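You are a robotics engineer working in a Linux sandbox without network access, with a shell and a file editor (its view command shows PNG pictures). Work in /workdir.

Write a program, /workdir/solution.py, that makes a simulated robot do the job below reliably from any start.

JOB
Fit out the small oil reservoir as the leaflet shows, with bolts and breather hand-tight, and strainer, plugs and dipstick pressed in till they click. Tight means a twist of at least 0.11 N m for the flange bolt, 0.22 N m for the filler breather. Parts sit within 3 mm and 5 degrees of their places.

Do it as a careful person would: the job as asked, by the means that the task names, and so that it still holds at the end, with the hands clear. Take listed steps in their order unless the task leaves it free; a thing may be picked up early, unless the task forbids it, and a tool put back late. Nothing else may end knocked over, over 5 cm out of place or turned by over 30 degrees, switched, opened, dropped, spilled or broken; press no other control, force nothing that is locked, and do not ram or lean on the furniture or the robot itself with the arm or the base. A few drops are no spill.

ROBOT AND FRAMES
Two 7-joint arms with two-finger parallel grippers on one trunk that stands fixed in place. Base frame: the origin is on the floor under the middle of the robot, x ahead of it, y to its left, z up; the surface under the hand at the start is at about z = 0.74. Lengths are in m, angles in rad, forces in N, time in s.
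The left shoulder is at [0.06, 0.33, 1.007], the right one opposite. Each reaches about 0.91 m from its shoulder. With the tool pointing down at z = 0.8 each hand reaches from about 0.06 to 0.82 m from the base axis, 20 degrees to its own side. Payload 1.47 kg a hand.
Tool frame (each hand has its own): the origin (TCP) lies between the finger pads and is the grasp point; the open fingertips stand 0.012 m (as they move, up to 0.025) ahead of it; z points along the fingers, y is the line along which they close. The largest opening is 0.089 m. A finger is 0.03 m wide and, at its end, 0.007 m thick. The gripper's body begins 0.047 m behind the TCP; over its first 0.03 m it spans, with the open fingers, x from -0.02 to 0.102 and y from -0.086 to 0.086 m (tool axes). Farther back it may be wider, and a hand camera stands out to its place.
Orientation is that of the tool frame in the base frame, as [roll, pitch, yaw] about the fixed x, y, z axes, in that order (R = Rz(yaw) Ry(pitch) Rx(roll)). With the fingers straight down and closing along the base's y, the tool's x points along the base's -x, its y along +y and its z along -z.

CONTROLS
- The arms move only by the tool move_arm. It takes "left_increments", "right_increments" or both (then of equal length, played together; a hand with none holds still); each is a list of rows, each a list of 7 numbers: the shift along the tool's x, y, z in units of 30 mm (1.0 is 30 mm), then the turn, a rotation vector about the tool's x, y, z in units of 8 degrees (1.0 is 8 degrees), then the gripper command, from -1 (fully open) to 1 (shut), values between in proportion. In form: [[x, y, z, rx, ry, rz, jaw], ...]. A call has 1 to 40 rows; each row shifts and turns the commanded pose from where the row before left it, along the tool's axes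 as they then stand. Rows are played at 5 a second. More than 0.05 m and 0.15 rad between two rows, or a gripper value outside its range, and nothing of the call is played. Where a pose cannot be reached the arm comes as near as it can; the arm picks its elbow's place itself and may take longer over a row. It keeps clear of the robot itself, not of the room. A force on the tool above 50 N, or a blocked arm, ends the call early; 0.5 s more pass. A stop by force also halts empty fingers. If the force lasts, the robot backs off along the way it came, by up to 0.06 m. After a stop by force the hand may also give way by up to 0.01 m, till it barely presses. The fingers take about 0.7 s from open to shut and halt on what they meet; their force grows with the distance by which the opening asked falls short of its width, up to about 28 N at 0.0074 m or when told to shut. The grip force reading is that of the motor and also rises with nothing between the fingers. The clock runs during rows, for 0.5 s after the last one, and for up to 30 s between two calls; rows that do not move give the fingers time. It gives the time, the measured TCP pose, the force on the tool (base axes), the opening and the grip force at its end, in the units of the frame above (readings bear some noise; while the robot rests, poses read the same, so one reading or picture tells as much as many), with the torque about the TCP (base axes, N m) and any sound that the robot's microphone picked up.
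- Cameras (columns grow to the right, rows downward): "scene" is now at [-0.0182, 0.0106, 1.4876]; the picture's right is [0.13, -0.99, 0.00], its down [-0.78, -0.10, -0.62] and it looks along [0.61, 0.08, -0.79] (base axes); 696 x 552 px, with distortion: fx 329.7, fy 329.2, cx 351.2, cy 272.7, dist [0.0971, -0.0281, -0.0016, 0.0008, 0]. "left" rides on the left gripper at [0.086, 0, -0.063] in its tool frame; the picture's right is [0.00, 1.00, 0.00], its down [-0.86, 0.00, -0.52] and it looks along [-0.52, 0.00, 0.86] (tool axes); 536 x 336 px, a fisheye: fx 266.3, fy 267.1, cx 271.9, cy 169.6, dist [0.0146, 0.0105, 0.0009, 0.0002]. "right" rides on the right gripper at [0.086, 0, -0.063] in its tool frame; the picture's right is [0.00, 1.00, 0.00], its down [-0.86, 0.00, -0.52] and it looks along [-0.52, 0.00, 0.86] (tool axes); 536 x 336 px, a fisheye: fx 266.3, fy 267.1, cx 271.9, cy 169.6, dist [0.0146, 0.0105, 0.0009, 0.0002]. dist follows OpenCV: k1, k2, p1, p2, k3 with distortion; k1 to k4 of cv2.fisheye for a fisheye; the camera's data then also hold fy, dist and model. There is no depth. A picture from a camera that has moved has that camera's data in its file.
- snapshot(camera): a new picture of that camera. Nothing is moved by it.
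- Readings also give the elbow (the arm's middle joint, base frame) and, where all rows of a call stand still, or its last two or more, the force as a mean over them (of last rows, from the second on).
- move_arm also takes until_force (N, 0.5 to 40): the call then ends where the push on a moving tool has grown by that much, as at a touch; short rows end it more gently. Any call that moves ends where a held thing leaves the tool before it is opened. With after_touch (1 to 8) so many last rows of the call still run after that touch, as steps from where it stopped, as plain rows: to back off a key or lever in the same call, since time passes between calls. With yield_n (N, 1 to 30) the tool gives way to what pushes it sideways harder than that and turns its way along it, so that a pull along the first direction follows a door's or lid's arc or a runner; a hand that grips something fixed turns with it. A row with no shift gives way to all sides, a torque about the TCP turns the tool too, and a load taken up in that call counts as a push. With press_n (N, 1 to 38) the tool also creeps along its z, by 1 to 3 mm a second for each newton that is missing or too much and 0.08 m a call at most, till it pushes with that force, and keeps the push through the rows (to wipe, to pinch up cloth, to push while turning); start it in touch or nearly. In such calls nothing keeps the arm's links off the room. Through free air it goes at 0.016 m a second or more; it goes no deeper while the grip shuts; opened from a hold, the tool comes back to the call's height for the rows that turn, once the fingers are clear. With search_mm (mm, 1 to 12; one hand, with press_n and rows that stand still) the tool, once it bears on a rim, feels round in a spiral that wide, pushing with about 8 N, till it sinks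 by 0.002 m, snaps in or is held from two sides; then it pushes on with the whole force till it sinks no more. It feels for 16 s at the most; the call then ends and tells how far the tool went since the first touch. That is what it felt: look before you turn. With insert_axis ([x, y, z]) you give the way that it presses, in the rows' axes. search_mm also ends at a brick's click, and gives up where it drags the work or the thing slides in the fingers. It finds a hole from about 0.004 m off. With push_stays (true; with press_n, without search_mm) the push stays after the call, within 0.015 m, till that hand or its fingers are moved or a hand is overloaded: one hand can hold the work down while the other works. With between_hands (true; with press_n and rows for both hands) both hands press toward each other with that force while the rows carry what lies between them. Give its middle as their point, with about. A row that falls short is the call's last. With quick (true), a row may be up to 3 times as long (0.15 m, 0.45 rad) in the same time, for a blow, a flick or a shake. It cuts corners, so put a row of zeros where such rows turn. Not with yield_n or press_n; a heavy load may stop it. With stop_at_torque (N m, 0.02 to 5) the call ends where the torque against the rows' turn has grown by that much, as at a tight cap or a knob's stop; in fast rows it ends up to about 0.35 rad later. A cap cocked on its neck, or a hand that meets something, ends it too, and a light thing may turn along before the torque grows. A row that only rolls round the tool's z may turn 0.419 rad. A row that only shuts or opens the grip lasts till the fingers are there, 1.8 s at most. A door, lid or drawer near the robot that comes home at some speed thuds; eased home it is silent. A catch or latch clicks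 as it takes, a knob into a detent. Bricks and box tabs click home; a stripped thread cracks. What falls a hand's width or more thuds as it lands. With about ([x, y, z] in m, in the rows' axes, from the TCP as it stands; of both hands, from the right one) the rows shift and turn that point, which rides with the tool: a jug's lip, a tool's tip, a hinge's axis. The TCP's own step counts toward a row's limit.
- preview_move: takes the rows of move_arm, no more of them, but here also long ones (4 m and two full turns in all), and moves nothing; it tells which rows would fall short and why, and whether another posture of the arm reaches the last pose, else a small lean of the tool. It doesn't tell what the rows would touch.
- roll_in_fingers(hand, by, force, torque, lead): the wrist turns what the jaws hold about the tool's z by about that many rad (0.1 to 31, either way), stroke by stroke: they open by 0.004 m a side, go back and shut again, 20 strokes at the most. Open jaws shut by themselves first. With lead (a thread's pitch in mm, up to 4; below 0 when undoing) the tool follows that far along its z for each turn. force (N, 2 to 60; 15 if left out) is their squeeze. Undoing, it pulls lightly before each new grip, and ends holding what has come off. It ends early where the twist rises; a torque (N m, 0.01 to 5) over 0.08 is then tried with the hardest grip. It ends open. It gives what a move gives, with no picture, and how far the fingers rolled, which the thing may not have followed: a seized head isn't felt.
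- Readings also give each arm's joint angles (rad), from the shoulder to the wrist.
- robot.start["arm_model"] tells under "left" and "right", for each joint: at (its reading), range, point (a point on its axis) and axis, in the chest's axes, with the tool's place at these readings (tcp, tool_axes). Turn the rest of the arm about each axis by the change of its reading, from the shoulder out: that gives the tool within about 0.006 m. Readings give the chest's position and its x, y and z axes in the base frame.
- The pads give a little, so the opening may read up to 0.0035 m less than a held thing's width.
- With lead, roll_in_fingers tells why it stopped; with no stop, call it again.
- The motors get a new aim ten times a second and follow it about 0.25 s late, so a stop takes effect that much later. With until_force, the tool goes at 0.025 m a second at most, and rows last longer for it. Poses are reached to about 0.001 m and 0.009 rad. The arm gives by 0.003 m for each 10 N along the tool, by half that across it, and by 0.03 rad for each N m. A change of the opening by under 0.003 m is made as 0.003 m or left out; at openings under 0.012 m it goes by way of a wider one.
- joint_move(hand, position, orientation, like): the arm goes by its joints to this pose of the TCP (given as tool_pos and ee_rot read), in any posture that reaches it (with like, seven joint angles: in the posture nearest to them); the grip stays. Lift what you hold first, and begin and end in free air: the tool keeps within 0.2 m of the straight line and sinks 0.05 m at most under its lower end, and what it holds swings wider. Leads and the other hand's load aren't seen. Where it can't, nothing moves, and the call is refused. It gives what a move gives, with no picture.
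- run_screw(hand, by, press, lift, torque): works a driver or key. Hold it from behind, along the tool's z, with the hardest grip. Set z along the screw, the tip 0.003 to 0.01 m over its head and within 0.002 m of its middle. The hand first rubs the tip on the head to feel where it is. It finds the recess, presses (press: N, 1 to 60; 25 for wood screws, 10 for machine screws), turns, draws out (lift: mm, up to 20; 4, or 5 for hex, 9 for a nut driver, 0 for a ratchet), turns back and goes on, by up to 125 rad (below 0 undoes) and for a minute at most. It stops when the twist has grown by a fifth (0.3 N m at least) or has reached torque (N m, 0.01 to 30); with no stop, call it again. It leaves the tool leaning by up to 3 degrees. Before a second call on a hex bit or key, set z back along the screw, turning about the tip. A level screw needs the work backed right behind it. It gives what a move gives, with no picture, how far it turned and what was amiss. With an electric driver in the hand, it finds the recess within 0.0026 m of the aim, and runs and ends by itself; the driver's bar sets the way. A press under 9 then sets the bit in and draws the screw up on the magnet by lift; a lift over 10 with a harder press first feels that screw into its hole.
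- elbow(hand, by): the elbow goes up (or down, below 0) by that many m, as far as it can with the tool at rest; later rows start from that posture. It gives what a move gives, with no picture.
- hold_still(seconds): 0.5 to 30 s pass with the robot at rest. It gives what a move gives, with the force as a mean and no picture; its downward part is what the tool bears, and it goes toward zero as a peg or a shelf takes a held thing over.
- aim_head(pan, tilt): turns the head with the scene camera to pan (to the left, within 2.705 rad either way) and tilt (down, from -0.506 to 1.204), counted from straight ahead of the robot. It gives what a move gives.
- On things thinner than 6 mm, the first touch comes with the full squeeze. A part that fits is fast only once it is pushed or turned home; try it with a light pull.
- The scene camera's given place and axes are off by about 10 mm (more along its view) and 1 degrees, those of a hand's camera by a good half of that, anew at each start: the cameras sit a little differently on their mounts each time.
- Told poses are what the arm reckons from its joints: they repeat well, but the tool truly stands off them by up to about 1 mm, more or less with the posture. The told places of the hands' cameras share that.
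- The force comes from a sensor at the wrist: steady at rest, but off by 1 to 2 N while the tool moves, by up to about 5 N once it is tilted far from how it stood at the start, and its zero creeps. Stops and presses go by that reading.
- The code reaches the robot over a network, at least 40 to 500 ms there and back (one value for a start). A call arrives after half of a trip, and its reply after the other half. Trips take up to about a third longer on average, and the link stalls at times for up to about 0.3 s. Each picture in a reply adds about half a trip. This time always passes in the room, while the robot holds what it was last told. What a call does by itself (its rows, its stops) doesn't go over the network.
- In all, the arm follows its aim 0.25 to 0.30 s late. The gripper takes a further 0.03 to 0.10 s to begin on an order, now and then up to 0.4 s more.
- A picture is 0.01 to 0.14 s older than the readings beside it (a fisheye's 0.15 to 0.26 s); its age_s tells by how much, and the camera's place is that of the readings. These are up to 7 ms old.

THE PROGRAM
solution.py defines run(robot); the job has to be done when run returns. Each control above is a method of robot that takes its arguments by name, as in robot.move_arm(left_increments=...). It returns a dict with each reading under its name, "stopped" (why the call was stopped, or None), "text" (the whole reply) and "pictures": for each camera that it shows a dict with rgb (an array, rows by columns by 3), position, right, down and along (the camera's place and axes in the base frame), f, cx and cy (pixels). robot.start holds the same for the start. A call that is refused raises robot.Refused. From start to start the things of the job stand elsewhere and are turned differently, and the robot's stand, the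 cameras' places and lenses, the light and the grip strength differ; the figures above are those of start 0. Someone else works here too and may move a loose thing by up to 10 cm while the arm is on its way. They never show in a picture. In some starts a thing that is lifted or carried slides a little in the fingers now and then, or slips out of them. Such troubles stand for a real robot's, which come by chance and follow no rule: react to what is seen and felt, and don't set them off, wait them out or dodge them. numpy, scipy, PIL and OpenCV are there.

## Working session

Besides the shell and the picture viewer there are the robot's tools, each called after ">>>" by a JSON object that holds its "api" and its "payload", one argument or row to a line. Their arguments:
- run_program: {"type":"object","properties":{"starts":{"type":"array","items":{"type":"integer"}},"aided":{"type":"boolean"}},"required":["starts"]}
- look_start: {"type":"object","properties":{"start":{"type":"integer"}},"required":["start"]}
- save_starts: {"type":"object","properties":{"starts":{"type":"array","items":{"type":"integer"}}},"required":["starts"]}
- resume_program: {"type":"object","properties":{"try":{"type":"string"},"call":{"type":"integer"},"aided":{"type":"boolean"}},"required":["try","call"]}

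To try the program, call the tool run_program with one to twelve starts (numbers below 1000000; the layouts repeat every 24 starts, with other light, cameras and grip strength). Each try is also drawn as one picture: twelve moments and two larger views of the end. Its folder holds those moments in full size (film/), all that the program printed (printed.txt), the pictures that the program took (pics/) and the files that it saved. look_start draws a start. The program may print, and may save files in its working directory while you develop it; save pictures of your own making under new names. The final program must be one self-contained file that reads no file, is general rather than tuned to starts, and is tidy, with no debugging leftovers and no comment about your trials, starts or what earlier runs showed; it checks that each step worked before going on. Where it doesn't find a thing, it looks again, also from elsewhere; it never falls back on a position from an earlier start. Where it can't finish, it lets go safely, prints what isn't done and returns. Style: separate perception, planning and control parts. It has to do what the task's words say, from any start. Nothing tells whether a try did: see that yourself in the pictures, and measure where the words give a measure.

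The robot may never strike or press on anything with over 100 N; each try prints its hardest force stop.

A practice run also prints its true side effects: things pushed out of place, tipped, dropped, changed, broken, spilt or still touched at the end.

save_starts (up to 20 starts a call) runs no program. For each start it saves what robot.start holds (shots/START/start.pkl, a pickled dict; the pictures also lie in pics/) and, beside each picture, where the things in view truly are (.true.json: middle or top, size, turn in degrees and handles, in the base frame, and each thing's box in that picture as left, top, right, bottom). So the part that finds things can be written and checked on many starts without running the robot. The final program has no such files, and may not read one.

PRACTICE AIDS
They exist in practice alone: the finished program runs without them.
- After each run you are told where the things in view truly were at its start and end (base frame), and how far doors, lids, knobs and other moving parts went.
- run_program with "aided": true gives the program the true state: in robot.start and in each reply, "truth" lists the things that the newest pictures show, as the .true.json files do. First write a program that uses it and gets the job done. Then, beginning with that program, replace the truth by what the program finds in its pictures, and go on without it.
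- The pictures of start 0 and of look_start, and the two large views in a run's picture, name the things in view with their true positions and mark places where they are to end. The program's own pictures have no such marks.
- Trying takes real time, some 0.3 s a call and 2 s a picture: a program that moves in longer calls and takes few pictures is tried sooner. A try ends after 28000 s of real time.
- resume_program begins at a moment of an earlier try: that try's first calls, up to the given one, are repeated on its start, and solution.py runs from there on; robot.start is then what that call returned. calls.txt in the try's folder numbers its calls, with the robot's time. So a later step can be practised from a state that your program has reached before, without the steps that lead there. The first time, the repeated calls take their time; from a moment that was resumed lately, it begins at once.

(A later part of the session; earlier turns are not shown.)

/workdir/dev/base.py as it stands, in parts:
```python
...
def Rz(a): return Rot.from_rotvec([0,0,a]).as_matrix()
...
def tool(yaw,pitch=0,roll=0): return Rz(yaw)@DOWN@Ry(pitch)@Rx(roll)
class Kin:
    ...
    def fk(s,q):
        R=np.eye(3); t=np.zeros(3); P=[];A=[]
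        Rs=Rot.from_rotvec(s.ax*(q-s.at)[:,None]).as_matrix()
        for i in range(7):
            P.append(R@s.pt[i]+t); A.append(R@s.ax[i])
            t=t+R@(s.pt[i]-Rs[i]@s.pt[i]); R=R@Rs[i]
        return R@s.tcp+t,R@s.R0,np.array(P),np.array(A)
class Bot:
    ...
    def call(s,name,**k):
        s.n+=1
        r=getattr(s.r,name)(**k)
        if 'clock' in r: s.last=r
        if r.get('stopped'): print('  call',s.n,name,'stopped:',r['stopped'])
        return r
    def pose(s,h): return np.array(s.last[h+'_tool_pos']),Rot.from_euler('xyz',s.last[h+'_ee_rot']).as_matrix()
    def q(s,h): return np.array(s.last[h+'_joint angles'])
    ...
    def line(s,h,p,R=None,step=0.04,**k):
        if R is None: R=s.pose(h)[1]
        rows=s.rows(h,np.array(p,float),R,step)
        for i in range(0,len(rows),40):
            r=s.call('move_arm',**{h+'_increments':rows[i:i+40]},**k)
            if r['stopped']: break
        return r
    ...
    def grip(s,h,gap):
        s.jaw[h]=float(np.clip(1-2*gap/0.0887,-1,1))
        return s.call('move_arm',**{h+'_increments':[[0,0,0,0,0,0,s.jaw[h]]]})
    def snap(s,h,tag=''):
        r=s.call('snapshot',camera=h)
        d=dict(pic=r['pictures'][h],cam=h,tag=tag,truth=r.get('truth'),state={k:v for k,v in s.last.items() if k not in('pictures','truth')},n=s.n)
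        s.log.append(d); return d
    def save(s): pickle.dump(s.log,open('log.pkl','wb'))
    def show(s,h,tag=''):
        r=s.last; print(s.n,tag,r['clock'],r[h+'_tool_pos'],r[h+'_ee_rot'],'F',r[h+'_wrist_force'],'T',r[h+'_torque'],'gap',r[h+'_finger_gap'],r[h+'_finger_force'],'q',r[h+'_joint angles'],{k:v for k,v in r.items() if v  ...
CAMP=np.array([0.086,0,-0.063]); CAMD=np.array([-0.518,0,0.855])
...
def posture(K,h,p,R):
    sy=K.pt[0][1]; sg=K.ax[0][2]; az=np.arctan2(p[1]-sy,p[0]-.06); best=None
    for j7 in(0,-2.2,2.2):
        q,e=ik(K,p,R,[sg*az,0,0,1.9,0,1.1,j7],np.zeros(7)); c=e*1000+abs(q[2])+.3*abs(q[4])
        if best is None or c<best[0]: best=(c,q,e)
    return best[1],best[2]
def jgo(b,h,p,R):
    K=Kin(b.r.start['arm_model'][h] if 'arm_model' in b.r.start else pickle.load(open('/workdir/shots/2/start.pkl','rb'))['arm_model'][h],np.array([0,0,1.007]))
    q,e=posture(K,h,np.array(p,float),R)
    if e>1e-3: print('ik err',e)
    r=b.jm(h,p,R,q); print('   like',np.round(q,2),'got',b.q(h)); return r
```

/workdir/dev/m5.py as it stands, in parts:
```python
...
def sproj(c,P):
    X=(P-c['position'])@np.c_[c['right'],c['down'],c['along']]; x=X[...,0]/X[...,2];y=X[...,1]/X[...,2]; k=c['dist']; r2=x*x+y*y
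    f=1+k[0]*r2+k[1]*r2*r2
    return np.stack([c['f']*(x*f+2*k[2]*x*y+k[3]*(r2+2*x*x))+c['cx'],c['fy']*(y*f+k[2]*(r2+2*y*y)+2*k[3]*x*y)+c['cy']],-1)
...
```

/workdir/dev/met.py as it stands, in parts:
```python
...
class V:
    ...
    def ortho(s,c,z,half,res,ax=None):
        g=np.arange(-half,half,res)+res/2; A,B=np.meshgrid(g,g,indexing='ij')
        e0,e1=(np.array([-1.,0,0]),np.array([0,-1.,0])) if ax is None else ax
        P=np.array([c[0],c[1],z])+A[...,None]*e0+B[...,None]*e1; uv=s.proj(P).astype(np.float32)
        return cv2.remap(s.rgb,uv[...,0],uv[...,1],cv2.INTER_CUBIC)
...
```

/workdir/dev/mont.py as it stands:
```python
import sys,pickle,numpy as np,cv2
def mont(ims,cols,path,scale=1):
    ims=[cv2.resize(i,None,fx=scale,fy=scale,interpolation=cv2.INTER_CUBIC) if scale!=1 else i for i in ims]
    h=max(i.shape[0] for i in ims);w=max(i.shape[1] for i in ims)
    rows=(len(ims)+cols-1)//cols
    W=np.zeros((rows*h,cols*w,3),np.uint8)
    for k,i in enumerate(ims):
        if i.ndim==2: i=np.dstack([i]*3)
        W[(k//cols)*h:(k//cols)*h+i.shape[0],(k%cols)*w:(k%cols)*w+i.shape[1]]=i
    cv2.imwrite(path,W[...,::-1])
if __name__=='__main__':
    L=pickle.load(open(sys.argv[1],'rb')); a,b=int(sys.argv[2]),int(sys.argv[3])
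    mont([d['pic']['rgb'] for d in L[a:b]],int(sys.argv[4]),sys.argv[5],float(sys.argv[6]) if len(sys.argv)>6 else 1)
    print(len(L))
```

>>> {"api": "run_program", "payload": {
  "starts": [2],
  "aided": true
}}

```text
start 2: the program ran to its end; ended at 96 s after 64 calls; force stops 0; side effects: none; picture: runs/007_start2/film.png
truly, at the start (base frame, m): cork gasket middle [0.528, 0.241, 0.755], turned -91.0 degrees; cover plate middle [0.36, 0.259, 0.753], turned -179.0 degrees; filler screen middle [0.639, -0.129, 0.758], turned -71.0 degrees; suction strainer middle [0.454, 0.46, 0.761], turned 131.0 degrees; flange bolt middle [0.457, -0.404, 0.752], turned -48.0 degrees; flange bolt middle [0.257, -0.332, 0.752], turned -23.0 degrees; flange bolt middle [0.341, -0.445, 0.752], turned -93.0 degrees; flange bolt middle [0.33, -0.034, 0.752], turned 80.0 degrees; filler breather middle [0.3, 0.021, 0.763], turned -172.0 degrees; blue port plug middle [0.464, -0.487, 0.752], turned -169.0 degrees; dipstick middle [0.476, -0.173, 0.808], turned -91.0 degrees; gasket rest middle [0.528, 0.241, 0.747], turned -91.0 degrees; dipstick stand middle [0.476, -0.173, 0.79], turned -91.0 degrees; bolt holder middle [0.35, -0.305, 0.751], turned -90.0 degrees; leaflet middle [0.756, 0.315, 0.873], turned -82.0 degrees
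truly, at the end (base frame, m): cork gasket middle [0.528, 0.241, 0.755], turned -91.0 degrees; cover plate middle [0.36, 0.259, 0.753], turned -179.0 degrees; filler screen middle [0.639, -0.129, 0.758], turned -71.0 degrees; suction strainer middle [0.454, 0.46, 0.761], turned 131.0 degrees; flange bolt middle [0.457, -0.404, 0.752], turned -48.0 degrees; flange bolt middle [0.257, -0.332, 0.752], turned -23.0 degrees; flange bolt middle [0.341, -0.445, 0.752], turned -93.0 degrees; flange bolt middle [0.33, -0.034, 0.752], turned 80.0 degrees; filler breather middle [0.3, 0.021, 0.763], turned -172.0 degrees; red port plug middle [0.614, -0.064, 0.752], turned -77.0 degrees; blue port plug middle [0.464, -0.487, 0.752], turned -169.0 degrees; dipstick middle [0.476, -0.173, 0.808], turned -91.0 degrees; bolt holder middle [0.35, -0.305, 0.751], turned -90.0 degrees; dipstick stand middle [0.476, -0.173, 0.79], turned -91.0 degrees; gasket rest middle [0.528, 0.241, 0.747], turned -91.0 degrees
08, -0.302, 1.438, 0.15] {}
51 [0.87, -0.3, 0.87] 71.4 [0.8704, -0.2995, 0.8699] [-3.14, -0.52, -0.007] F [0.5, -0.2, -0.2] T [0.05, 0.07, 0.03] gap 0.0887 0.0 q [-0.117, 1.052, 0.305, 0.946, -0.41, 0.668, 0.234] {}
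52  72.6 [0.8703, -0.2996, 0.8703] [-3.14, -0.52, -0.007] F [0.6, -0.2, 0.2] T [0.03, 0.08, 0.02] gap 0.0887 0.1 q [-0.117, 1.049, 0.305, 0.949, -0.41, 0.667, 0.234] {}
53 [0.55, -0.33, 0.9] 76.0 [0.5505, -0.3297, 0.8989] [3.14, -0.525, 0.002] F [0.3, -0.3, 0.0] T [0.04, 0.04, 0.02] gap 0.0887 0.0 q [-0.56, -0.072, 0.586, 2.56, 0.173, 0.117, -0.129] {}
54  77.3 [0.5505, -0.3298, 0.8989] [3.14, -0.525, 0.002] F [0.4, -0.2, 0.1] T [0.03, 0.06, 0.02] gap 0.0887 0.0 q [-0.559, -0.072, 0.586, 2.56, 0.173, 0.117, -0.131] {}
55 [0.4, -0.33, 0.9] 78.9 [0.3993, -0.3311, 0.8993] [-3.142, -0.529, 0.0] F [0.2, -0.3, -0.3] T [0.03, 0.0, 0.02] gap 0.0887 0.1 q [-0.23, -0.696, 0.398, 3.026, 0.646, 0.293, -0.428] {}
56  80.1 [0.4003, -0.3305, 0.9] [3.14, -0.526, 0.0] F [0.6, 0.0, 0.0] T [0.01, 0.07, 0.0] gap 0.0887 0.1 q [-0.234, -0.695, 0.401, 3.021, 0.641, 0.298, -0.422] {}
57 [0.4, -0.33, 0.9] 82.6 [0.3994, -0.3303, 0.8998] [3.138, 0.002, 0.0] F [0.1, -0.3, 0.1] T [0.04, 0.02, 0.0] gap 0.0887 0.1 q [-0.543, -0.408, 0.531, 2.592, 0.25, 0.923, -0.202] {}
58  83.8 [0.3994, -0.3303, 0.8999] [3.138, 0.002, 0.0] F [0.1, -0.2, 0.1] T [0.03, 0.01, 0.0] gap 0.0887 0.2 q [-0.543, -0.408, 0.531, 2.592, 0.25, 0.923, -0.202] {}
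59 [0.4, -0.33, 0.9] 88.4 [0.3989, -0.3305, 0.8993] [3.14, -0.001, 2.445] F [0.2, 0.2, 0.1] T [-0.03, 0.03, 0.0] gap 0.0887 0.0 q [-0.145, -0.36, 0.14, 2.602, 0.065, 0.895, -2.501] {}
60  89.6 [0.399, -0.3304, 0.8993] [3.14, -0.002, 2.444] F [0.2, 0.1, 0.2] T [-0.02, 0.02, 0.0] gap 0.0887 0.1 q [-0.147, -0.36, 0.141, 2.602, 0.066, 0.895, -2.498] {}
61 [0.4, -0.33, 0.9] 91.3 [0.3998, -0.3302, 0.8996] [3.14, -0.002, 2.969] F [0.2, 0.2, 0.1] T [-0.04, 0.04, 0.0] gap 0.0887 0.0 q [-0.052, -0.351, 0.049, 2.597, 0.024, 0.897, -2.99] {}
62  92.5 [0.3999, -0.33, 0.8998] [3.14, -0.002, 2.967] F [0.7, -0.1, 0.2] T [0.02, 0.1, 0.0] gap 0.0887 0.1 q [-0.052, -0.353, 0.051, 2.597, 0.024, 0.897, -2.986] {}
63 [0.4, -0.33, 0.9] 94.3 [0.4002, -0.3297, 0.9002] [-3.136, 0.007, -2.791] F [0.0, 0.3, -0.3] T [-0.04, 0.0, 0.0] gap 0.0887 0.0 q [0.955, -0.579, -0.909, 2.576, -0.539, 1.011, -3.054] {}
64  95.5 [0.4002, -0.3298, 0.9003] [-3.136, 0.007, -2.792] F [0.0, -0.1, 0.1] T [0.01, 0.0, 0.0] gap 0.0887 0.0 q [0.951, -0.578, -0.906, 2.576, -0.538, 1.011, -3.054] {}
```

```bash
cd /workdir; grep -v "^[0-9]*  " runs/007_start2/printed.txt | sed 's/F \[.*gap/gap/' | cut -c1-200 | head -24; grep " gap" runs/007_start2/printed.txt | head -8 | sed 's/.*gap/gap/' | cut -c1-20; cat > dev/m6.py <<'EOF'
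from met import *
L=pickle.load(open('/workdir/runs/005_start2/log.pkl','rb'))
for i,d in enumerate(L):
    print(i,d['n'],d['tag'],[(t['centre'],t['yaw']) for t in d['truth'] if t['name']=='bolt holder'])
L=pickle.load(open('/workdir/runs/007_start2/log.pkl','rb'))
he=np.array([-0.0031,0.0026,0.0034,0.006,-0.0098,-0.0007])
ims=[]
for i in (0,2,4,6,8,14,16):
    d=L[i]; v=V(d,he); p=np.array(d['state']['left_tool_pos'])
    im=v.ortho([p[0],p[1]],p[2]+.1,.15,.0005,(np.array([0,0,-1.]),np.array([1.,0,0])))
    for k in range(-14,15,2):
        o=im.copy(); cv2.line(o,(300+k*20,0),(300+k*20,600),(255,0,0) if k else (0,255,0)); cv2.line(o,(0,500+k*20),(600,500+k*20),(255,0,0) if k else (0,255,0));cv2.line(o,(0,220+k*20),(600,220+k*20),(255,0,0)); im=cv2.addWeighted(im,.7,o,.3,0)
    ims.append(im)
ims.append(np.vstack([cv2.resize(L[i]['pic']['rgb'],None,fx=.89,fy=.89) for i in (5,7)]))
mont(ims,4,'/workdir/tmp/a.png',.85)
EOF
cd dev; python3 m6.py
```

```text
41 [0.6, -0.5, 0.9] 49.9 [0.6003, -0.4998, 0.8978] [-3.135, -0.002, 1.049] gap 0.0887 0.0 q [-0.157, 0.393, -0.173, 1.733, 0.08, 1.028, -1.408] {}
43 [0.3, -0.5, 0.9] 53.5 [0.2999, -0.4996, 0.9007] [3.136, 0.004, 0.173] gap 0.0887 0.1 q [-0.339, -0.559, -0.271, 2.733, -0.182, 0.956, -0.639] {}
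45 [0.3, -0.05, 0.97] 58.7 [0.3007, -0.0507, 0.9719] [-3.135, 0.0, -0.004] gap 0.0887 0.1 q [0.045, -0.471, 0.716, 2.363, 0.335, 1.161, 0.571] {}
47 [0.6, 0.05, 0.97] 63.2 [0.5994, 0.051, 0.9702] [3.141, 0.0, 1.578] gap 0.0887 0.0 q [0.257, 0.829, 0.714, 0.969, -0.504, 1.494, -0.749] {}
49 [0.75, -0.3, 0.92] 67.7 [0.7495, -0.2996, 0.9209] [-3.138, 0.002, 0.0] gap 0.0887 0.0 q [-0.117, 0.941, 0.375, 0.805, -0.3, 1.44, 0.152] {}
51 [0.87, -0.3, 0.87] 71.4 [0.8704, -0.2995, 0.8699] [-3.14, -0.52, -0.007] gap 0.0887 0.0 q [-0.117, 1.052, 0.305, 0.946, -0.41, 0.668, 0.234] {}
53 [0.55, -0.33, 0.9] 76.0 [0.5505, -0.3297, 0.8989] [3.14, -0.525, 0.002] gap 0.0887 0.0 q [-0.56, -0.072, 0.586, 2.56, 0.173, 0.117, -0.129] {}
55 [0.4, -0.33, 0.9] 78.9 [0.3993, -0.3311, 0.8993] [-3.142, -0.529, 0.0] gap 0.0887 0.1 q [-0.23, -0.696, 0.398, 3.026, 0.646, 0.293, -0.428] {}
57 [0.4, -0.33, 0.9] 82.6 [0.3994, -0.3303, 0.8998] [3.138, 0.002, 0.0] gap 0.0887 0.1 q [-0.543, -0.408, 0.531, 2.592, 0.25, 0.923, -0.202] {}
59 [0.4, -0.33, 0.9] 88.4 [0.3989, -0.3305, 0.8993] [3.14, -0.001, 2.445] gap 0.0887 0.0 q [-0.145, -0.36, 0.14, 2.602, 0.065, 0.895, -2.501] {}
61 [0.4, -0.33, 0.9] 91.3 [0.3998, -0.3302, 0.8996] [3.14, -0.002, 2.969] gap 0.0887 0.0 q [-0.052, -0.351, 0.049, 2.597, 0.024, 0.897, -2.99] {}
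63 [0.4, -0.33, 0.9] 94.3 [0.4002, -0.3297, 0.9002] [-3.136, 0.007, -2.791] gap 0.0887 0.0 q [0.955, -0.579, -0.909, 2.576, -0.539, 1.011, -3.054] {}
gap 0.0887 0.0 q [0.
gap 0.0499 0.1 q [0.
gap 0.0248 0.0 q [0.
gap 0.0 23.2 q [0.38
gap 0.0887 0.0 q [0.
gap 0.0499 0.0 q [0.
gap 0.0248 0.0 q [0.
gap 0.0 22.2 q [0.38
0 4 tank [([0.35, -0.305, 0.751], -90.0)]
1 7 tank [([0.35, -0.305, 0.751], -90.0)]
2 10 tank [([0.35, -0.305, 0.751], -90.0)]
3 13 tank [([0.35, -0.305, 0.751], -90.0)]
4 16 tank [([0.35, -0.305, 0.751], -90.0)]
5 19 tank [([0.35, -0.305, 0.751], -90.0)]
6 22 tank [([0.35, -0.305, 0.751], -90.0)]
7 25 tank [([0.35, -0.305, 0.751], -90.0)]
8 28 tank [([0.35, -0.305, 0.751], -90.0)]
9 32 bolt [([0.35, -0.305, 0.751], -90.0)]
10 35 bolt [([0.35, -0.305, 0.751], -90.0)]
11 38 blue [([0.35, -0.305, 0.751], -90.0)]
12 41 blue [([0.35, -0.305, 0.751], -90.0)]
13 44 holder [([0.35, -0.305, 0.751], -90.0)]
14 47 holder [([0.35, -0.305, 0.751], -90.0)]
15 51 stick [([0.331, -0.283, 0.751], -81.0)]
16 54 screen [([0.331, -0.283, 0.751], -81.0)]
17 58 cover [([0.331, -0.283, 0.751], -81.0)]
18 61 cover [([0.331, -0.283, 0.751], -81.0)]
19 64 strainer [([0.331, -0.283, 0.751], -81.0)]
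20 67 strainer [([0.331, -0.283, 0.751], -81.0)]
21 70 strainer [([0.331, -0.283, 0.751], -81.0)]
22 73 gasket [([0.331, -0.283, 0.751], -81.0)]
23 76 gasket [([0.331, -0.283, 0.751], -81.0)]
24 79 leaflet [([0.331, -0.283, 0.751], -81.0)]
25 82 leaflet [([0.331, -0.283, 0.751], -81.0)]
26 85 leaflet [([0.331, -0.283, 0.751], -81.0)]
27 88 leaflet [([0.331, -0.283, 0.751], -81.0)]
28 91 leaflet [([0.331, -0.283, 0.751], -81.0)]
29 94 leaflet [([0.331, -0.283, 0.751], -81.0)]
```

View /workdir/tmp/a.png

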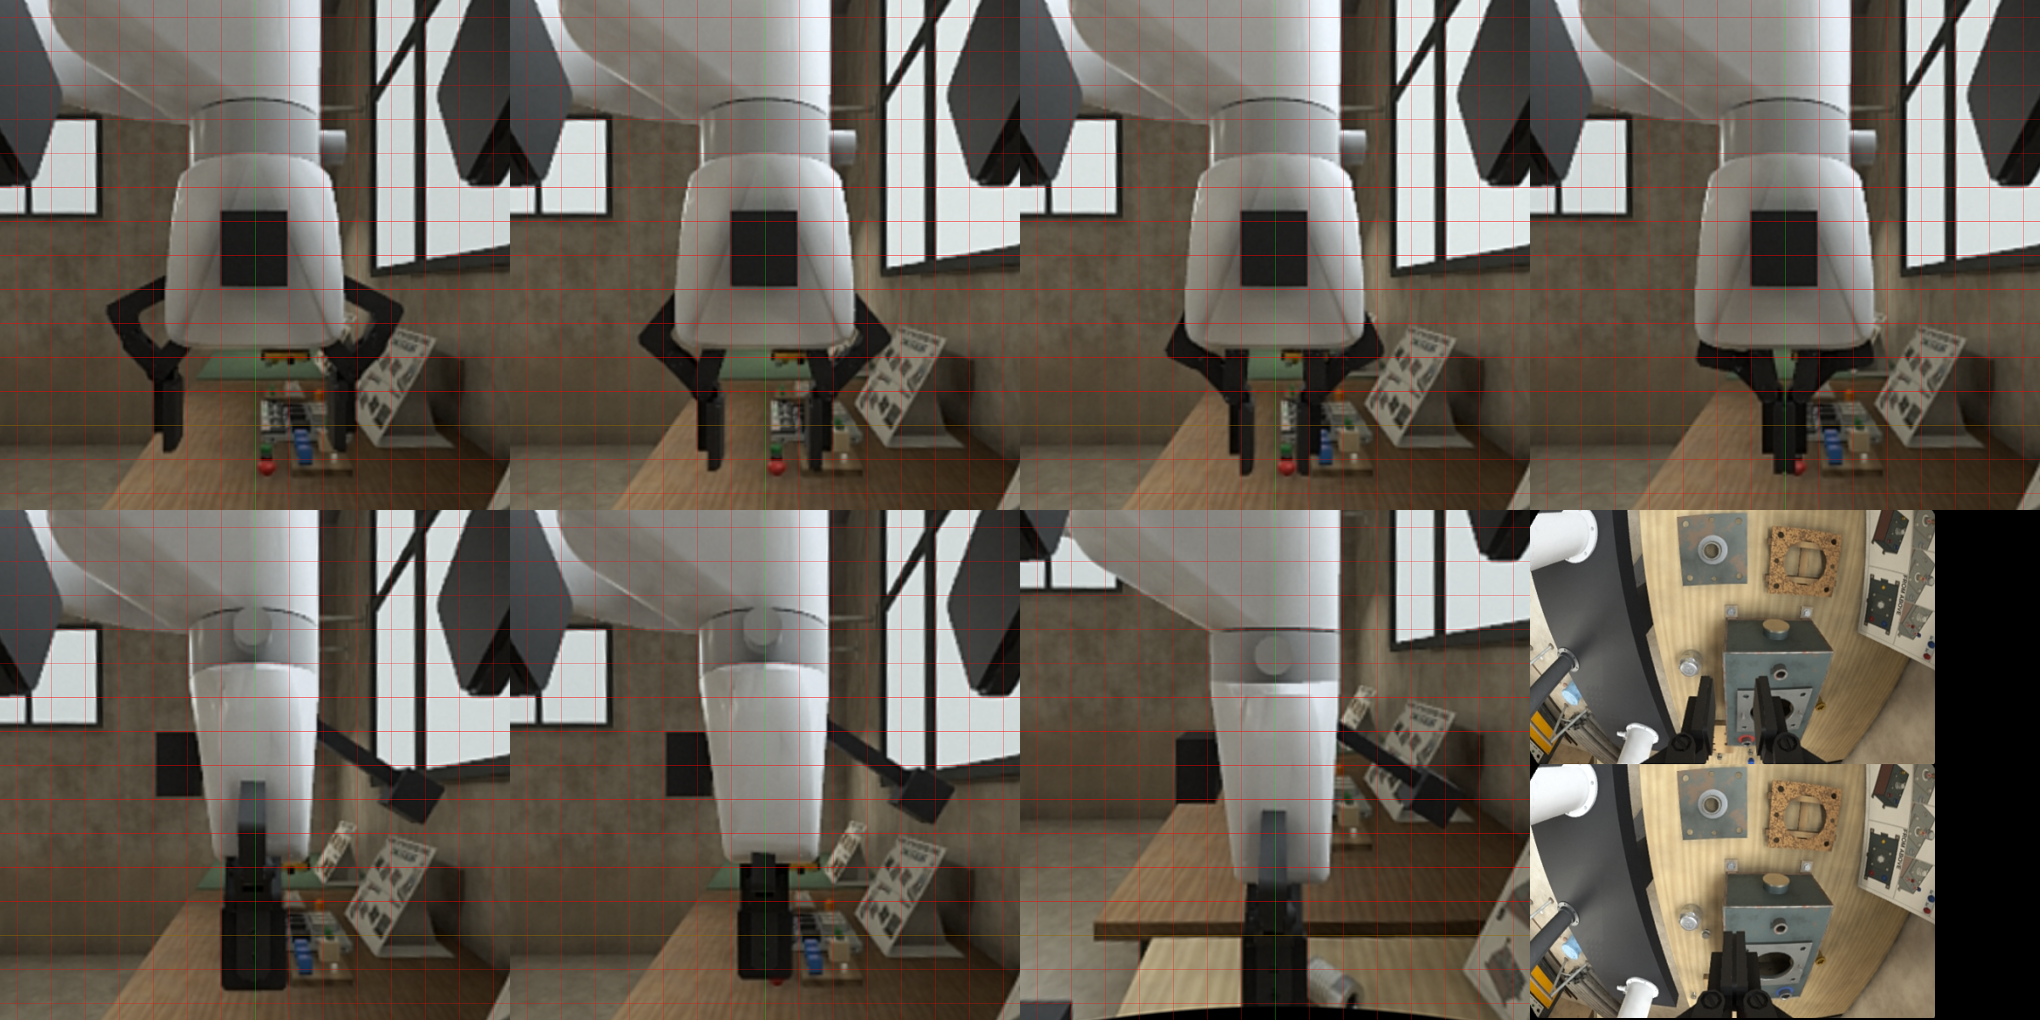

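```bash
cd /workdir; cat > dev/m7.py <<'EOF'
from met import *
import json
exec(open('m5.py').read().split('ims=[]')[0].split('import json')[1])
res=.002
def templ():
    X,Y=np.meshgrid(np.arange(-.08,.0801,res),np.arange(-.13,.1301,res),indexing='ij')
    g=np.where((abs(X)<.066)&(abs(Y)<.062),1.,0.3); g[np.hypot(X,Y)<.042]=0
    return g.astype(np.float32)
T=templ(); out={}
for s in range(24):
    st=pickle.load(open(f'/workdir/shots/{s}/start.pkl','rb')); c=st['pictures']['scene']
    tr=json.load(open(f'/workdir/shots/{s}/pics/000_scene.true.json'))['things']
    xs=np.arange(.3,.85,res);ys=np.arange(-.35,.4,res);X,Y=np.meshgrid(xs,ys,indexing='ij')
    uv=sproj(c,np.stack([X,Y,X*0+.876],-1)).astype(np.float32); im=cv2.remap(c['rgb'],uv[...,0],uv[...,1],cv2.INTER_LINEAR).astype(np.float32)
    m=cv2.matchTemplate(im[...,2].copy(),T,cv2.TM_CCOEFF_NORMED); _,sc,_,(j,i)=cv2.minMaxLoc(m); p=np.array([xs[i]+.08,ys[j]+.13])
    d=lambda q:[np.hypot(q[0]-.06,q[1]-y) for y in(.33,-.33)]
    out[s]=p
    print(s,p,'%.2f'%sc,'centre',np.round(d(p),3),'holes',np.round([min(d(p+[a*.051,b*.047])) for a in(1,-1) for b in(1,-1)],3),'stick',np.round(d(p+[0,.104]),3),'blue',np.round(min(d(p+[.044,-.104])),3))
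pickle.dump(out,open('/workdir/tmp/tank_rough.pkl','wb'))
EOF
cd dev; python3 m7.py
```

```text
0 [0.646 0.11 ] 0.75 centre [0.626 0.733] holes [0.66  0.691 0.562 0.598] stick [0.597 0.8  ] blue 0.708
1 [ 0.584 -0.046] 0.74 centre [0.645 0.596] holes [0.662 0.622 0.576 0.529] stick [0.59  0.652] blue 0.596
2 [ 0.486 -0.01 ] 0.78 centre [0.545 0.533] holes [0.56  0.55  0.476 0.464] stick [0.487 0.601] blue 0.517
3 [0.618 0.002] 0.69 centre [0.647 0.649] holes [0.671 0.672 0.58  0.582] stick [0.601 0.708] blue 0.644
4 [0.624 0.002] 0.79 centre [0.652 0.654] holes [0.676 0.678 0.585 0.587] stick [0.607 0.713] blue 0.649
5 [ 0.63  -0.054] 0.78 centre [0.687 0.633] holes [0.7   0.662 0.611 0.567] stick [0.635 0.685] blue 0.638
6 [0.568 0.182] 0.77 centre [0.529 0.721] holes [0.568 0.592 0.468 0.497] stick [0.51  0.798] blue 0.607
7 [0.64  0.042] 0.72 centre [0.648 0.689] holes [0.675 0.71  0.581 0.621] stick [0.608 0.75 ] blue 0.679
8 [0.562 0.002] 0.75 centre [0.6   0.602] holes [0.62  0.622 0.531 0.534] stick [0.55  0.665] blue 0.592
9 [0.528 0.124] 0.80 centre [0.511 0.652] holes [0.543 0.577 0.446 0.488] stick [0.479 0.728] blue 0.599
10 [0.616 0.044] 0.80 centre [0.625 0.67 ] holes [0.652 0.689 0.559 0.602] stick [0.585 0.733] blue 0.658
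11 [0.65 0.  ] 0.75 centre [0.676 0.676] holes [0.701 0.701 0.609 0.609] stick [0.632 0.732] blue 0.673
12 [0.564 0.04 ] 0.74 centre [0.581 0.625] holes [0.606 0.642 0.514 0.556] stick [0.537 0.692] blue 0.609
13 [0.608 0.006] 0.75 centre [0.637 0.643] holes [0.66  0.665 0.569 0.575] stick [0.591 0.703] blue 0.636
14 [ 0.468 -0.006] 0.79 centre [0.529 0.521] holes [0.542 0.536 0.459 0.452] stick [0.469 0.591] blue 0.503
15 [ 0.566 -0.106] 0.71 centre [0.668 0.553] holes [0.619 0.584 0.53  0.488] stick [0.605 0.603] blue 0.563
16 [0.62  0.054] 0.74 centre [0.624 0.679] holes [0.653 0.691 0.558 0.603] stick [0.586 0.743] blue 0.666
17 [ 0.678 -0.052] 0.72 centre [0.727 0.678] holes [0.744 0.708 0.654 0.612] stick [0.678 0.727] blue 0.684
18 [ 0.464 -0.008] 0.75 centre [0.527 0.517] holes [0.54  0.532 0.457 0.447] stick [0.467 0.587] blue 0.498
19 [ 0.474 -0.01 ] 0.77 centre [0.536 0.523] holes [0.55  0.539 0.466 0.454] stick [0.477 0.593] blue 0.506
20 [0.512 0.044] 0.76 centre [0.535 0.587] holes [0.557 0.6   0.467 0.517] stick [0.487 0.658] blue 0.565
21 [0.638 0.046] 0.74 centre [0.644 0.69 ] holes [0.672 0.71  0.578 0.621] stick [0.605 0.751] blue 0.679
22 [ 0.48 -0.12] 0.79 centre [0.616 0.47 ] holes [0.537 0.498 0.45  0.403] stick [0.544 0.524] blue 0.476
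23 [ 0.65  -0.044] 0.79 centre [0.699 0.656] holes [0.72  0.684 0.63  0.59 ] stick [0.649 0.707] blue 0.66
```

```bash
cd /workdir; cat >> dev/base.py <<'EOF'
def tip(g): return .0122+np.sqrt(.055**2-(g/2-.0089)**2)-.04204
def down(b,h,d,f=4,step=.01,**k):
    p,R=b.pose(h); r=b.line(h,p-[0,0,d],R,step=step,until_force=f,**k); b.show(h,'down'); return r
def up(b,h,d): p,R=b.pose(h); return b.line(h,p+[0,0,d],R)
def press(b,h,n,rows=5,**k):
    r=b.call('move_arm',**{h+'_increments':[[0,0,0,0,0,0,b.jaw[h]]]*rows},press_n=n,**k); b.show(h,'press'); return r
def exact(b,h,p,R,step=.04):
    b.line(h,p,R,step); b.line(h,p,R)
def truth(b,name,src=None): return [t for t in (src or pickle.load(open('/workdir/tmp/truth2.pkl','rb'))) if t['name']==name]
TK=np.array([.4700,-.0095,0])
EOF
python3 - <<'EOF'
import pickle
L=pickle.load(open('/workdir/runs/005_start2/log.pkl','rb')); S={}
for d in L[:12]:
    for t in d['truth']: S[t['name'],tuple(t['centre'])]=t
pickle.dump(list(S.values()),open('/workdir/tmp/truth2.pkl','wb')); print(len(S))
EOF
cat > dev/e3.py <<'EOF'
def run(robot):
    b=Bot(robot); h='left'; ez=np.array([0,0,1.])
    jgo(b,'right',[0.35,-0.4,1.05],tool(-np.pi/2))
    # table touch with shut fingers
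    jgo(b,h,[0.33,0.45,0.9],tool(-np.pi/2)); b.grip(h,0); b.line(h,[0.33,0.45,0.78]); down(b,h,.03,3,.004); b.call('hold_still',seconds=.5); b.show(h,'table'); up(b,h,.1); b.grip(h,.07)
    c=np.array([.454,.46,.761]); a=np.array([np.cos(np.radians(131)),np.sin(np.radians(131)),0]); th=np.radians(35)
    z=-a*np.sin(th)-ez*np.cos(th); x=a*np.cos(th)-ez*np.sin(th); R=np.c_[x,np.cross(z,x),z]
    g=c+a*.005; p=g-z*(tip(.042)-.009)
    jgo(b,h,p-z*.08+[0,0,.05],R); b.line(h,p-z*.06,R); b.snap(h,'pre'); exact(b,h,p,R,.02); b.grip(h,0); b.show(h,'strainer gripped'); up(b,h,.08); b.call('hold_still',seconds=1); b.show(h,'lifted'); b.snap(h,'held')
    Q=Rot.from_rotvec(np.cross(a,ez)*np.pi/2).as_matrix(); R2=Q@R; off=Q@(p-(c-a*.04)); 
    yaw=np.radians(-10)-np.arctan2(R2[1,2],R2[0,2]); R2=Rz(yaw)@R2; off=Rz(yaw)@off
    spot=np.array([.52,.44,.74]); spot=np.array([.50,.50,.74])
    jgo(b,h,spot+off+[0,0,.12],R2); b.line(h,spot+off+[0,0,.01],R2); down(b,h,.02,2,.004); b.grip(h,.07); p,R=b.pose(h); b.line(h,p-R[:,2]*.06+[0,0,.03]); t=b.snap(h,'stood')['truth']; print([x for x in t if 'strainer' in x['name']])
    up(b,h,.08); s=np.array([x for x in t if 'strainer' in x['name']][0]['centre']); R=tool(-np.pi/2)
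    p=s+[0,0,.027+tip(.022)]; jgo(b,h,p+[0,0,.1],R); b.grip(h,.045); b.line(h,p+[0,0,.04],R); b.snap(h,'stood'); exact(b,h,p,R,.02); b.grip(h,0); b.show(h,'hex'); up(b,h,.17); b.snap(h,'held')
    b.line(h,TK+[0,0,.99],R); exact(b,h,TK+[0,0,.915],R); b.snap(h,'in'); down(b,h,.04,4,.004); print('call',b.n); press(b,h,30,10); b.grip(h,.04); up(b,h,.08); t=b.snap(h,'done')['truth']; print([x for x in t if 'strainer' in x['name']])
    b.save()
    # gasket
    c=np.array([.528,.241,.755]); u=Rz(np.radians(-1))@[1,0,0]; R=tool(np.radians(-91)); 
    g=c-u*.0526; p=g+[0,0,tip(.027)-.006]
    b.grip(h,.045); b.line(h,[p[0],p[1],.97],R); b.line(h,p+[0,0,.05],R); b.snap(h,'gasket'); exact(b,h,p,R,.02); print('call',b.n); b.grip(h,0); b.show(h,'gasket'); up(b,h,.17); b.show(h,'lifted'); t=b.snap(h,'held')['truth']; print([x for x in t if 'cork' in x['name']])
    R=tool(np.radians(-90)); p=TK+[-.0526,0,.8775+tip(.027)-.006]
    b.line(h,p+[0,0,.04],R); exact(b,h,p+[0,0,.018],R); t=b.snap(h,'over')['truth']; print([x for x in t if 'cork' in x['name']]); print('call',b.n); down(b,h,.02,3,.004); b.snap(h,'down'); b.grip(h,.04); up(b,h,.07); t=b.snap(h,'done')['truth']; print([x for x in t if 'cork' in x['name']])
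    b.save()
    # cover
    c=np.array([.36,.259,.74]); R=tool(np.radians(-179)); p=c+[0,0,.007+tip(.032)]
    b.grip(h,.055); b.line(h,[c[0],c[1],.97],R); b.line(h,p+[0,0,.06],R); b.snap(h,'cover'); exact(b,h,p,R,.02); print('call',b.n); b.grip(h,0); b.show(h,'cover'); up(b,h,.17); b.call('hold_still',seconds=1); b.show(h,'lifted'); t=b.snap(h,'held')['truth']; print([x for x in t if 'cover' in x['name']])
    R=tool(np.radians(-90)); p=TK+[0,0,.879+.007+tip(.032)]
    b.line(h,p+[0,0,.04],R); exact(b,h,p+[0,0,.016],R); t=b.snap(h,'over')['truth']; print([x for x in t if 'cover' in x['name']]); print('call',b.n); down(b,h,.022,5,.004); b.snap(h,'down'); b.grip(h,.055); up(b,h,.07); t=b.snap(h,'done')['truth']; print([x for x in t if 'cover' in x['name']])
    b.line(h,[.35,.35,1.05],R); print('call',b.n)
    b.save()
EOF
cat dev/base.py dev/e3.py > solution.py
```

```text
16
```

>>> {"api": "run_program", "payload": {
  "starts": [2],
  "aided": true
}}

```text
start 2: the program crashed; ended at 26 s after 18 calls; force stops 0; side effects: ot strainer is still touched; picture: runs/008_start2/film.png
truly, at the start (base frame, m): cork gasket middle [0.528, 0.241, 0.755], turned -91.0 degrees; cover plate middle [0.36, 0.259, 0.753], turned -179.0 degrees; filler screen middle [0.639, -0.129, 0.758], turned -71.0 degrees; suction strainer middle [0.454, 0.46, 0.761], turned 131.0 degrees; flange bolt middle [0.457, -0.404, 0.752], turned -48.0 degrees; flange bolt middle [0.257, -0.332, 0.752], turned -23.0 degrees; flange bolt middle [0.341, -0.445, 0.752], turned -93.0 degrees; flange bolt middle [0.33, -0.034, 0.752], turned 80.0 degrees; filler breather middle [0.3, 0.021, 0.763], turned -172.0 degrees; blue port plug middle [0.464, -0.487, 0.752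], turned -169.0 degrees; dipstick middle [0.476, -0.173, 0.808], turned -91.0 degrees; gasket rest middle [0.528, 0.241, 0.747], turned -91.0 degrees; dipstick stand middle [0.476, -0.173, 0.79], turned -91.0 degrees; bolt holder middle [0.35, -0.305, 0.751], turned -90.0 degrees; leaflet middle [0.756, 0.315, 0.873], turned -82.0 degrees
truly, at the end (base frame, m): cork gasket middle [0.528, 0.241, 0.755], turned -91.0 degrees; cover plate middle [0.36, 0.259, 0.753], turned -179.0 degrees; filler screen middle [0.639, -0.129, 0.758], turned -71.0 degrees; suction strainer middle [0.454, 0.46, 0.841], turned -108.0 degrees; flange bolt middle [0.457, -0.404, 0.752], turned -48.0 degrees; flange bolt middle [0.257, -0.332, 0.752], turned -23.0 degrees; flange bolt middle [0.341, -0.445, 0.752], turned -93.0 degrees; flange bolt middle [0.33, -0.034, 0.752], turned 80.0 degrees; filler breather middle [0.3, 0.021, 0.763], turned -172.0 degrees; blue port plug middle [0.464, -0.487, 0.752], turned -169.0 degrees; dipstick middle [0.476, -0.173, 0.808], turned -91.0 degrees; gasket rest middle [0.528, 0.241, 0.747], turned -91.0 degrees; bolt holder middle [0.35, -0.305, 0.751], turned -90.0 degrees; leaflet middle [0.756, 0.315, 0.873], turned -82.0 degrees; dipstick stand middle [0.476, -0.173, 0.79], turned -91.0 degrees
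now lies on the row's line, as far along as the tool got
5 down 11.9 [0.3298, 0.4501, 0.7647] [-3.141, 0.0, 1.573] F [-0.7, -0.6, 2.4] T [0.1, -0.01, 0.01] gap 0.0 22.1 q [-0.4, -0.096, -0.021, 2.871, -0.003, 0.367, 1.155] {'stopped': "stopped in row 6 (left hand): the force on the tool changed by as much as was asked; the commanded pose now lies on the row's line, as far along as the tool got", 'stopped in row 6 (left hand)': "the force on the tool changed by as much as was asked; the commanded pose now lies on the row's line, as far along as the tool got"}
6 table 13.1 [0.3298, 0.4501, 0.7647] [-3.141, 0.002, 1.573] F [-0.3, -0.4, 0.4] T [0.07, -0.01, 0.01] gap 0.0 21.7 q [-0.4, -0.096, -0.021, 2.871, -0.002, 0.367, 1.154] {}
   like [-0.73 -0.1  -0.01  2.47  0.78  0.96  1.03] got [-0.693 -0.105 -0.047  2.47   0.773  0.951  1.031]
14 strainer gripped 22.9 [0.4455, 0.4705, 0.7736] [3.14, 0.609, 2.286] F [0.5, 0.1, -0.1] T [0.03, 0.04, -0.01] gap 0.0415 28.1 q [-0.599, 0.22, 0.037, 2.47, 1.105, 0.675, 0.757] {}
16 lifted 25.8 [0.4453, 0.4713, 0.853] [3.14, 0.609, 2.286] F [0.3, 0.0, -1.6] T [0.01, 0.02, -0.01] gap 0.0415 27.9 q [-0.593, -0.012, -0.002, 2.489, 0.899, 0.81, 1.005] {}
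Traceback (most recent call last):
  File "solution.py", line 103, in run
    jgo(b,h,spot+off+[0,0,.12],R2); b.line(h,spot+off+[0,0,.01],R2); down(b,h,.02,2,.004); b.grip(h,.07); p,R=b.pose(h); b.line(h,p-R[:,2]*.06+[0,0,.03]); t=b.snap(h,'stood')['truth']; print([x for x in t if 'strainer' in x['name']])
    ~~~^^^^^^^^^^^^^^^^^^^^^^^^^^^
  File "solution.py", line 80, in jgo
    r=b.jm(h,p,R,q); print('   like',np.round(q,2),'got',b.q(h)); return r
  File "solution.py", line 47, in jm
    return s.call('joint_move',hand=h,position=[float(v) for v in p],orientation=[float(v) for v in Rot.from_matrix(R).as_euler('xyz')],**k)
           ~~~~~~^^^^^^^^^^^^^^^^^^^^^^^^^^^^^^^^^^^^^^^^^^^^^^^^^^^^^^^^^^^^^^^^^^^^^^^^^^^^^^^^^^^^^^^^^^^^^^^^^^^^^^^^^^^^^^^^^^^^^^^^^^^
  File "solution.py", line 24, in call
    r=getattr(s.r,name)(**k)
Refused: it found no way there; nothing moved
```

```bash
cd /workdir; python3 - <<'EOF'
s=open('dev/e3.py').read()
s=s.replace("yaw=np.radians(-10)-np.arctan2(R2[1,2],R2[0,2]); R2=Rz(yaw)@R2; off=Rz(yaw)@off","yaw=np.radians(70)-np.arctan2(R2[1,2],R2[0,2]); R2=Rz(yaw)@R2; off=Rz(yaw)@off")
s=s.replace("spot=np.array([.52,.44,.74]); spot=np.array([.50,.50,.74])","spot=np.array([.48,.52,.74])")
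s=s.replace("jgo(b,h,spot+off+[0,0,.12],R2)","b.line(h,spot+off+[0,0,.08],R2); b.show(h,'turned')")
open('dev/e3.py','w').write(s)
s=open('dev/base.py').read()
s=s.replace("""{k:v for k,v in r.items() if v is not None and not k.startswith(('left_',""","""{k:v for k,v in r.items() if v is not None and not k.startswith(('stopped','left_',""").replace("print('  call',s.n,name,'stopped:',r['stopped'])","print('  call',s.n,name,'stopped:',r['stopped'].split('; the commanded')[0])")
open('dev/base.py','w').write(s)
exec(s)
K=Kin(pickle.load(open('/workdir/shots/2/start.pkl','rb'))['arm_model']['left'],np.array([0,0,1.007]))
for yaw in range(-180,180,30):
    R=tool(np.radians(yaw+180),np.radians(-55)); q,e=posture(K,'left',np.array([.48,.52,.80]),R); print(yaw,np.round(R[:,2],2),np.round(R[:,0],2),np.round(q,2),round(e,4),np.round(K.fk(q)[2][4],3))
EOF
cat dev/base.py dev/e3.py > solution.py
```

```text
-180 [ 0.82  0.   -0.57] [-0.57  0.   -0.82] [-0.56  0.18 -0.01  2.57  2.33  0.65  0.35] 0.0001 [0.319 0.494 1.   ]
-150 [ 0.71  0.41 -0.57] [-0.5  -0.29 -0.82] [-0.42  0.15  0.02  2.59 -2.94  0.56 -0.1 ] 0.0001 [0.339 0.447 1.003]
-120 [ 0.41  0.71 -0.57] [-0.29 -0.5  -0.82] [-0.2   0.21 -0.    2.53 -2.    0.73 -0.45] 0.0001 [0.37  0.395 0.998]
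-90 [ 0.    0.82 -0.57] [-0.   -0.57 -0.82] [-0.04  0.36 -0.03  2.3  -1.3   1.   -0.58] 0.0 [0.439 0.354 0.994]
-60 [-0.41  0.71 -0.57] [ 0.29 -0.5  -0.82] [-0.02  0.57 -0.03  1.94 -0.84  1.31 -0.58] 0.0 [0.527 0.356 0.994]
-30 [-0.71  0.41 -0.57] [ 0.5  -0.29 -0.82] [-0.12  0.8  -0.03  1.52 -0.52  1.64 -0.48] 0.0 [0.604 0.408 0.997]
0 [-0.82  0.   -0.57] [ 0.57 -0.   -0.82] [-0.28  1.   -0.01  1.15 -0.24  1.93 -0.26] 0.0 [0.64  0.5   1.002]
30 [-0.71 -0.41 -0.57] [ 0.5   0.29 -0.82] [-0.46  1.07  0.    1.01  0.06  2.02  0.07] 0.0 [0.615 0.604 1.004]
60 [-0.41 -0.71 -0.57] [ 0.29  0.5  -0.82] [-0.64  0.93  0.02  1.28  0.35  1.83  0.36] 0.0 [0.537 0.673 1.   ]
90 [-0.   -0.82 -0.57] [ 0.    0.57 -0.82] [-0.77  0.71  0.03  1.68  0.63  1.52  0.53] 0.0 [0.441 0.685 0.995]
120 [ 0.41 -0.71 -0.57] [-0.29  0.5  -0.82] [-0.84  0.49  0.03  2.09  0.99  1.19  0.59] 0.0 [0.36  0.643 0.993]
150 [ 0.71 -0.41 -0.57] [-0.5   0.29 -0.82] [-0.77  0.29  0.02  2.41  1.54  0.89  0.54] 0.0 [0.317 0.568 0.995]
```

```bash
cd /workdir; sed -i 's/yaw=np.radians(70)-np/yaw=np.radians(110)-np/; s/spot=np.array(\[.48,.52,.74\])/spot=np.array([.43,.50,.74])/' dev/e3.py; cat dev/base.py dev/e3.py > solution.py
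```

```text
(no output)
```

>>> {"api": "run_program", "payload": {
  "starts": [2],
  "aided": true
}}

```text
start 2: the program ran to its end; ended at 109 s after 80 calls; force stops 0; side effects: none; picture: runs/009_start2/film.png
truly, at the start (base frame, m): cork gasket middle [0.528, 0.241, 0.755], turned -91.0 degrees; cover plate middle [0.36, 0.259, 0.753], turned -179.0 degrees; filler screen middle [0.639, -0.129, 0.758], turned -71.0 degrees; suction strainer middle [0.454, 0.46, 0.761], turned 131.0 degrees; flange bolt middle [0.457, -0.404, 0.752], turned -48.0 degrees; flange bolt middle [0.257, -0.332, 0.752], turned -23.0 degrees; flange bolt middle [0.341, -0.445, 0.752], turned -93.0 degrees; flange bolt middle [0.33, -0.034, 0.752], turned 80.0 degrees; filler breather middle [0.3, 0.021, 0.763], turned -172.0 degrees; blue port plug middle [0.464, -0.487, 0.752], turned -169.0 degrees; dipstick middle [0.476, -0.173, 0.808], turned -91.0 degrees; gasket rest middle [0.528, 0.241, 0.747], turned -91.0 degrees; dipstick stand middle [0.476, -0.173, 0.79], turned -91.0 degrees; bolt holder middle [0.35, -0.305, 0.751], turned -90.0 degrees; leaflet middle [0.756, 0.315, 0.873], turned -82.0 degrees
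truly, at the end (base frame, m): cork gasket middle [0.47, -0.01, 0.877], turned -90.0 degrees; cover plate middle [0.47, -0.009, 0.892], turned -90.0 degrees; filler screen middle [0.639, -0.129, 0.758], turned -71.0 degrees; suction strainer middle [0.47, -0.01, 0.832], turned -72.0 degrees; flange bolt middle [0.457, -0.404, 0.752], turned -48.0 degrees; flange bolt middle [0.257, -0.332, 0.752], turned -23.0 degrees; flange bolt middle [0.341, -0.445, 0.752], turned -93.0 degrees; flange bolt middle [0.33, -0.034, 0.752], turned 80.0 degrees; filler breather middle [0.3, 0.021, 0.763], turned -172.0 degrees; red port plug middle [0.614, -0.064, 0.752], turned -77.0 degrees; blue port plug middle [0.464, -0.487, 0.752], turned -169.0 degrees; dipstick middle [0.476, -0.173, 0.808], turned -91.0 degrees; bolt holder middle [0.35, -0.305, 0.751], turned -90.0 degrees; gasket rest middle [0.528, 0.241, 0.747], turned -91.0 degrees; dipstick stand middle [0.476, -0.173, 0.79], turned -91.0 degrees
8
39 press 58.2 [0.4703, -0.0112, 0.8822] [-3.142, 0.0, 1.569] F [-9.6, 6.6, 28.5] T [0.21, 0.43, 0.06] gap 0.0248 27.9 q [0.11, 0.372, 0.644, 1.901, -0.269, 0.958, 2.449] {'heard': 'snap'}
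[{'name': 'suction strainer', 'centre': [0.47, -0.01, 0.832], 'size': [0.042, 0.042, 0.08], 'yaw': -72.0, 'tilt': 0, 'foot_top_z': [0.792, 0.872]}]
call 48
49 gasket 70.8 [0.4749, 0.2417, 0.7745] [3.138, -0.002, 1.555] F [0.0, -0.1, 0.1] T [0.04, 0.03, 0.01] gap 0.026 28.3 q [-0.162, 0.227, 0.36, 2.419, -0.169, 0.513, 1.89] {}
50 lifted 72.7 [0.4754, 0.2418, 0.9448] [-3.141, -0.002, 1.555] F [0.0, 0.0, -0.3] T [0.0, 0.01, 0.01] gap 0.026 28.0 q [-0.18, -0.133, 0.377, 2.243, 0.054, 1.023, 1.721] {}
[{'name': 'cork gasket', 'centre': [0.528, 0.242, 0.925], 'size': [0.124, 0.132, 0.003], 'yaw': -91.0, 'tilt': 0, 'foot_top_z': [0.923, 0.927]}]
[{'name': 'cork gasket', 'centre': [0.471, -0.008, 0.895], 'size': [0.124, 0.132, 0.003], 'yaw': -89.0, 'tilt': 0, 'foot_top_z': [0.893, 0.897]}]
call 55
  call 56 move_arm stopped: stopped in row 4 (left hand): the force on the tool changed by as much as was asked
56 down 79.0 [0.4184, -0.009, 0.9084] [3.136, 0.0, 1.579] F [-0.5, -0.3, 0.0] T [0.04, 0.03, 0.0] gap 0.026 27.3 q [0.054, 0.185, 0.738, 2.047, -0.155, 0.96, 2.452] {}
[{'name': 'cork gasket', 'centre': [0.47, -0.01, 0.877], 'size': [0.124, 0.132, 0.003], 'yaw': -90.0, 'tilt': 0, 'foot_top_z': [0.876, 0.879]}]
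call 66
67 cover 92.4 [0.36, 0.2597, 0.7716] [3.136, 0.0, 0.018] F [0.0, -0.7, -0.2] T [-0.16, 0.02, -0.06] gap 0.0329 27.9 q [0.058, -0.089, 0.18, 2.827, 0.054, 0.4, 0.204] {}
69 lifted 96.0 [0.3602, 0.259, 0.9418] [3.135, 0.0, 0.017] F [0.1, 0.2, -6.0] T [-0.03, 0.03, 0.0] gap 0.0329 28.1 q [0.079, -0.546, 0.138, 2.613, 0.087, 1.07, 0.171] {}
[{'name': 'cover plate', 'centre': [0.36, 0.26, 0.923], 'size': [0.124, 0.132, 0.026], 'yaw': -179.0, 'tilt': 0, 'foot_top_z': [0.91, 0.936]}]
[{'name': 'cover plate', 'centre': [0.471, -0.008, 0.908], 'size': [0.124, 0.132, 0.026], 'yaw': -90.0, 'tilt': 0, 'foot_top_z': [0.894, 0.921]}]
call 74
  call 75 move_arm stopped: stopped in row 6 (left hand): the force on the tool changed by as much as was asked
75 down 103.7 [0.4695, -0.0102, 0.9111] [-3.141, 0.0, 1.574] F [0.8, -2.2, -6.3] T [0.01, 0.04, -0.09] gap 0.0329 28.2 q [0.129, 0.312, 0.623, 1.874, -0.211, 1.019, 2.414] {}
[{'name': 'cover plate', 'centre': [0.47, -0.009, 0.892], 'size': [0.124, 0.132, 0.026], 'yaw': -90.0, 'tilt': 0, 'foot_top_z': [0.879, 0.905]}]
call 80
```

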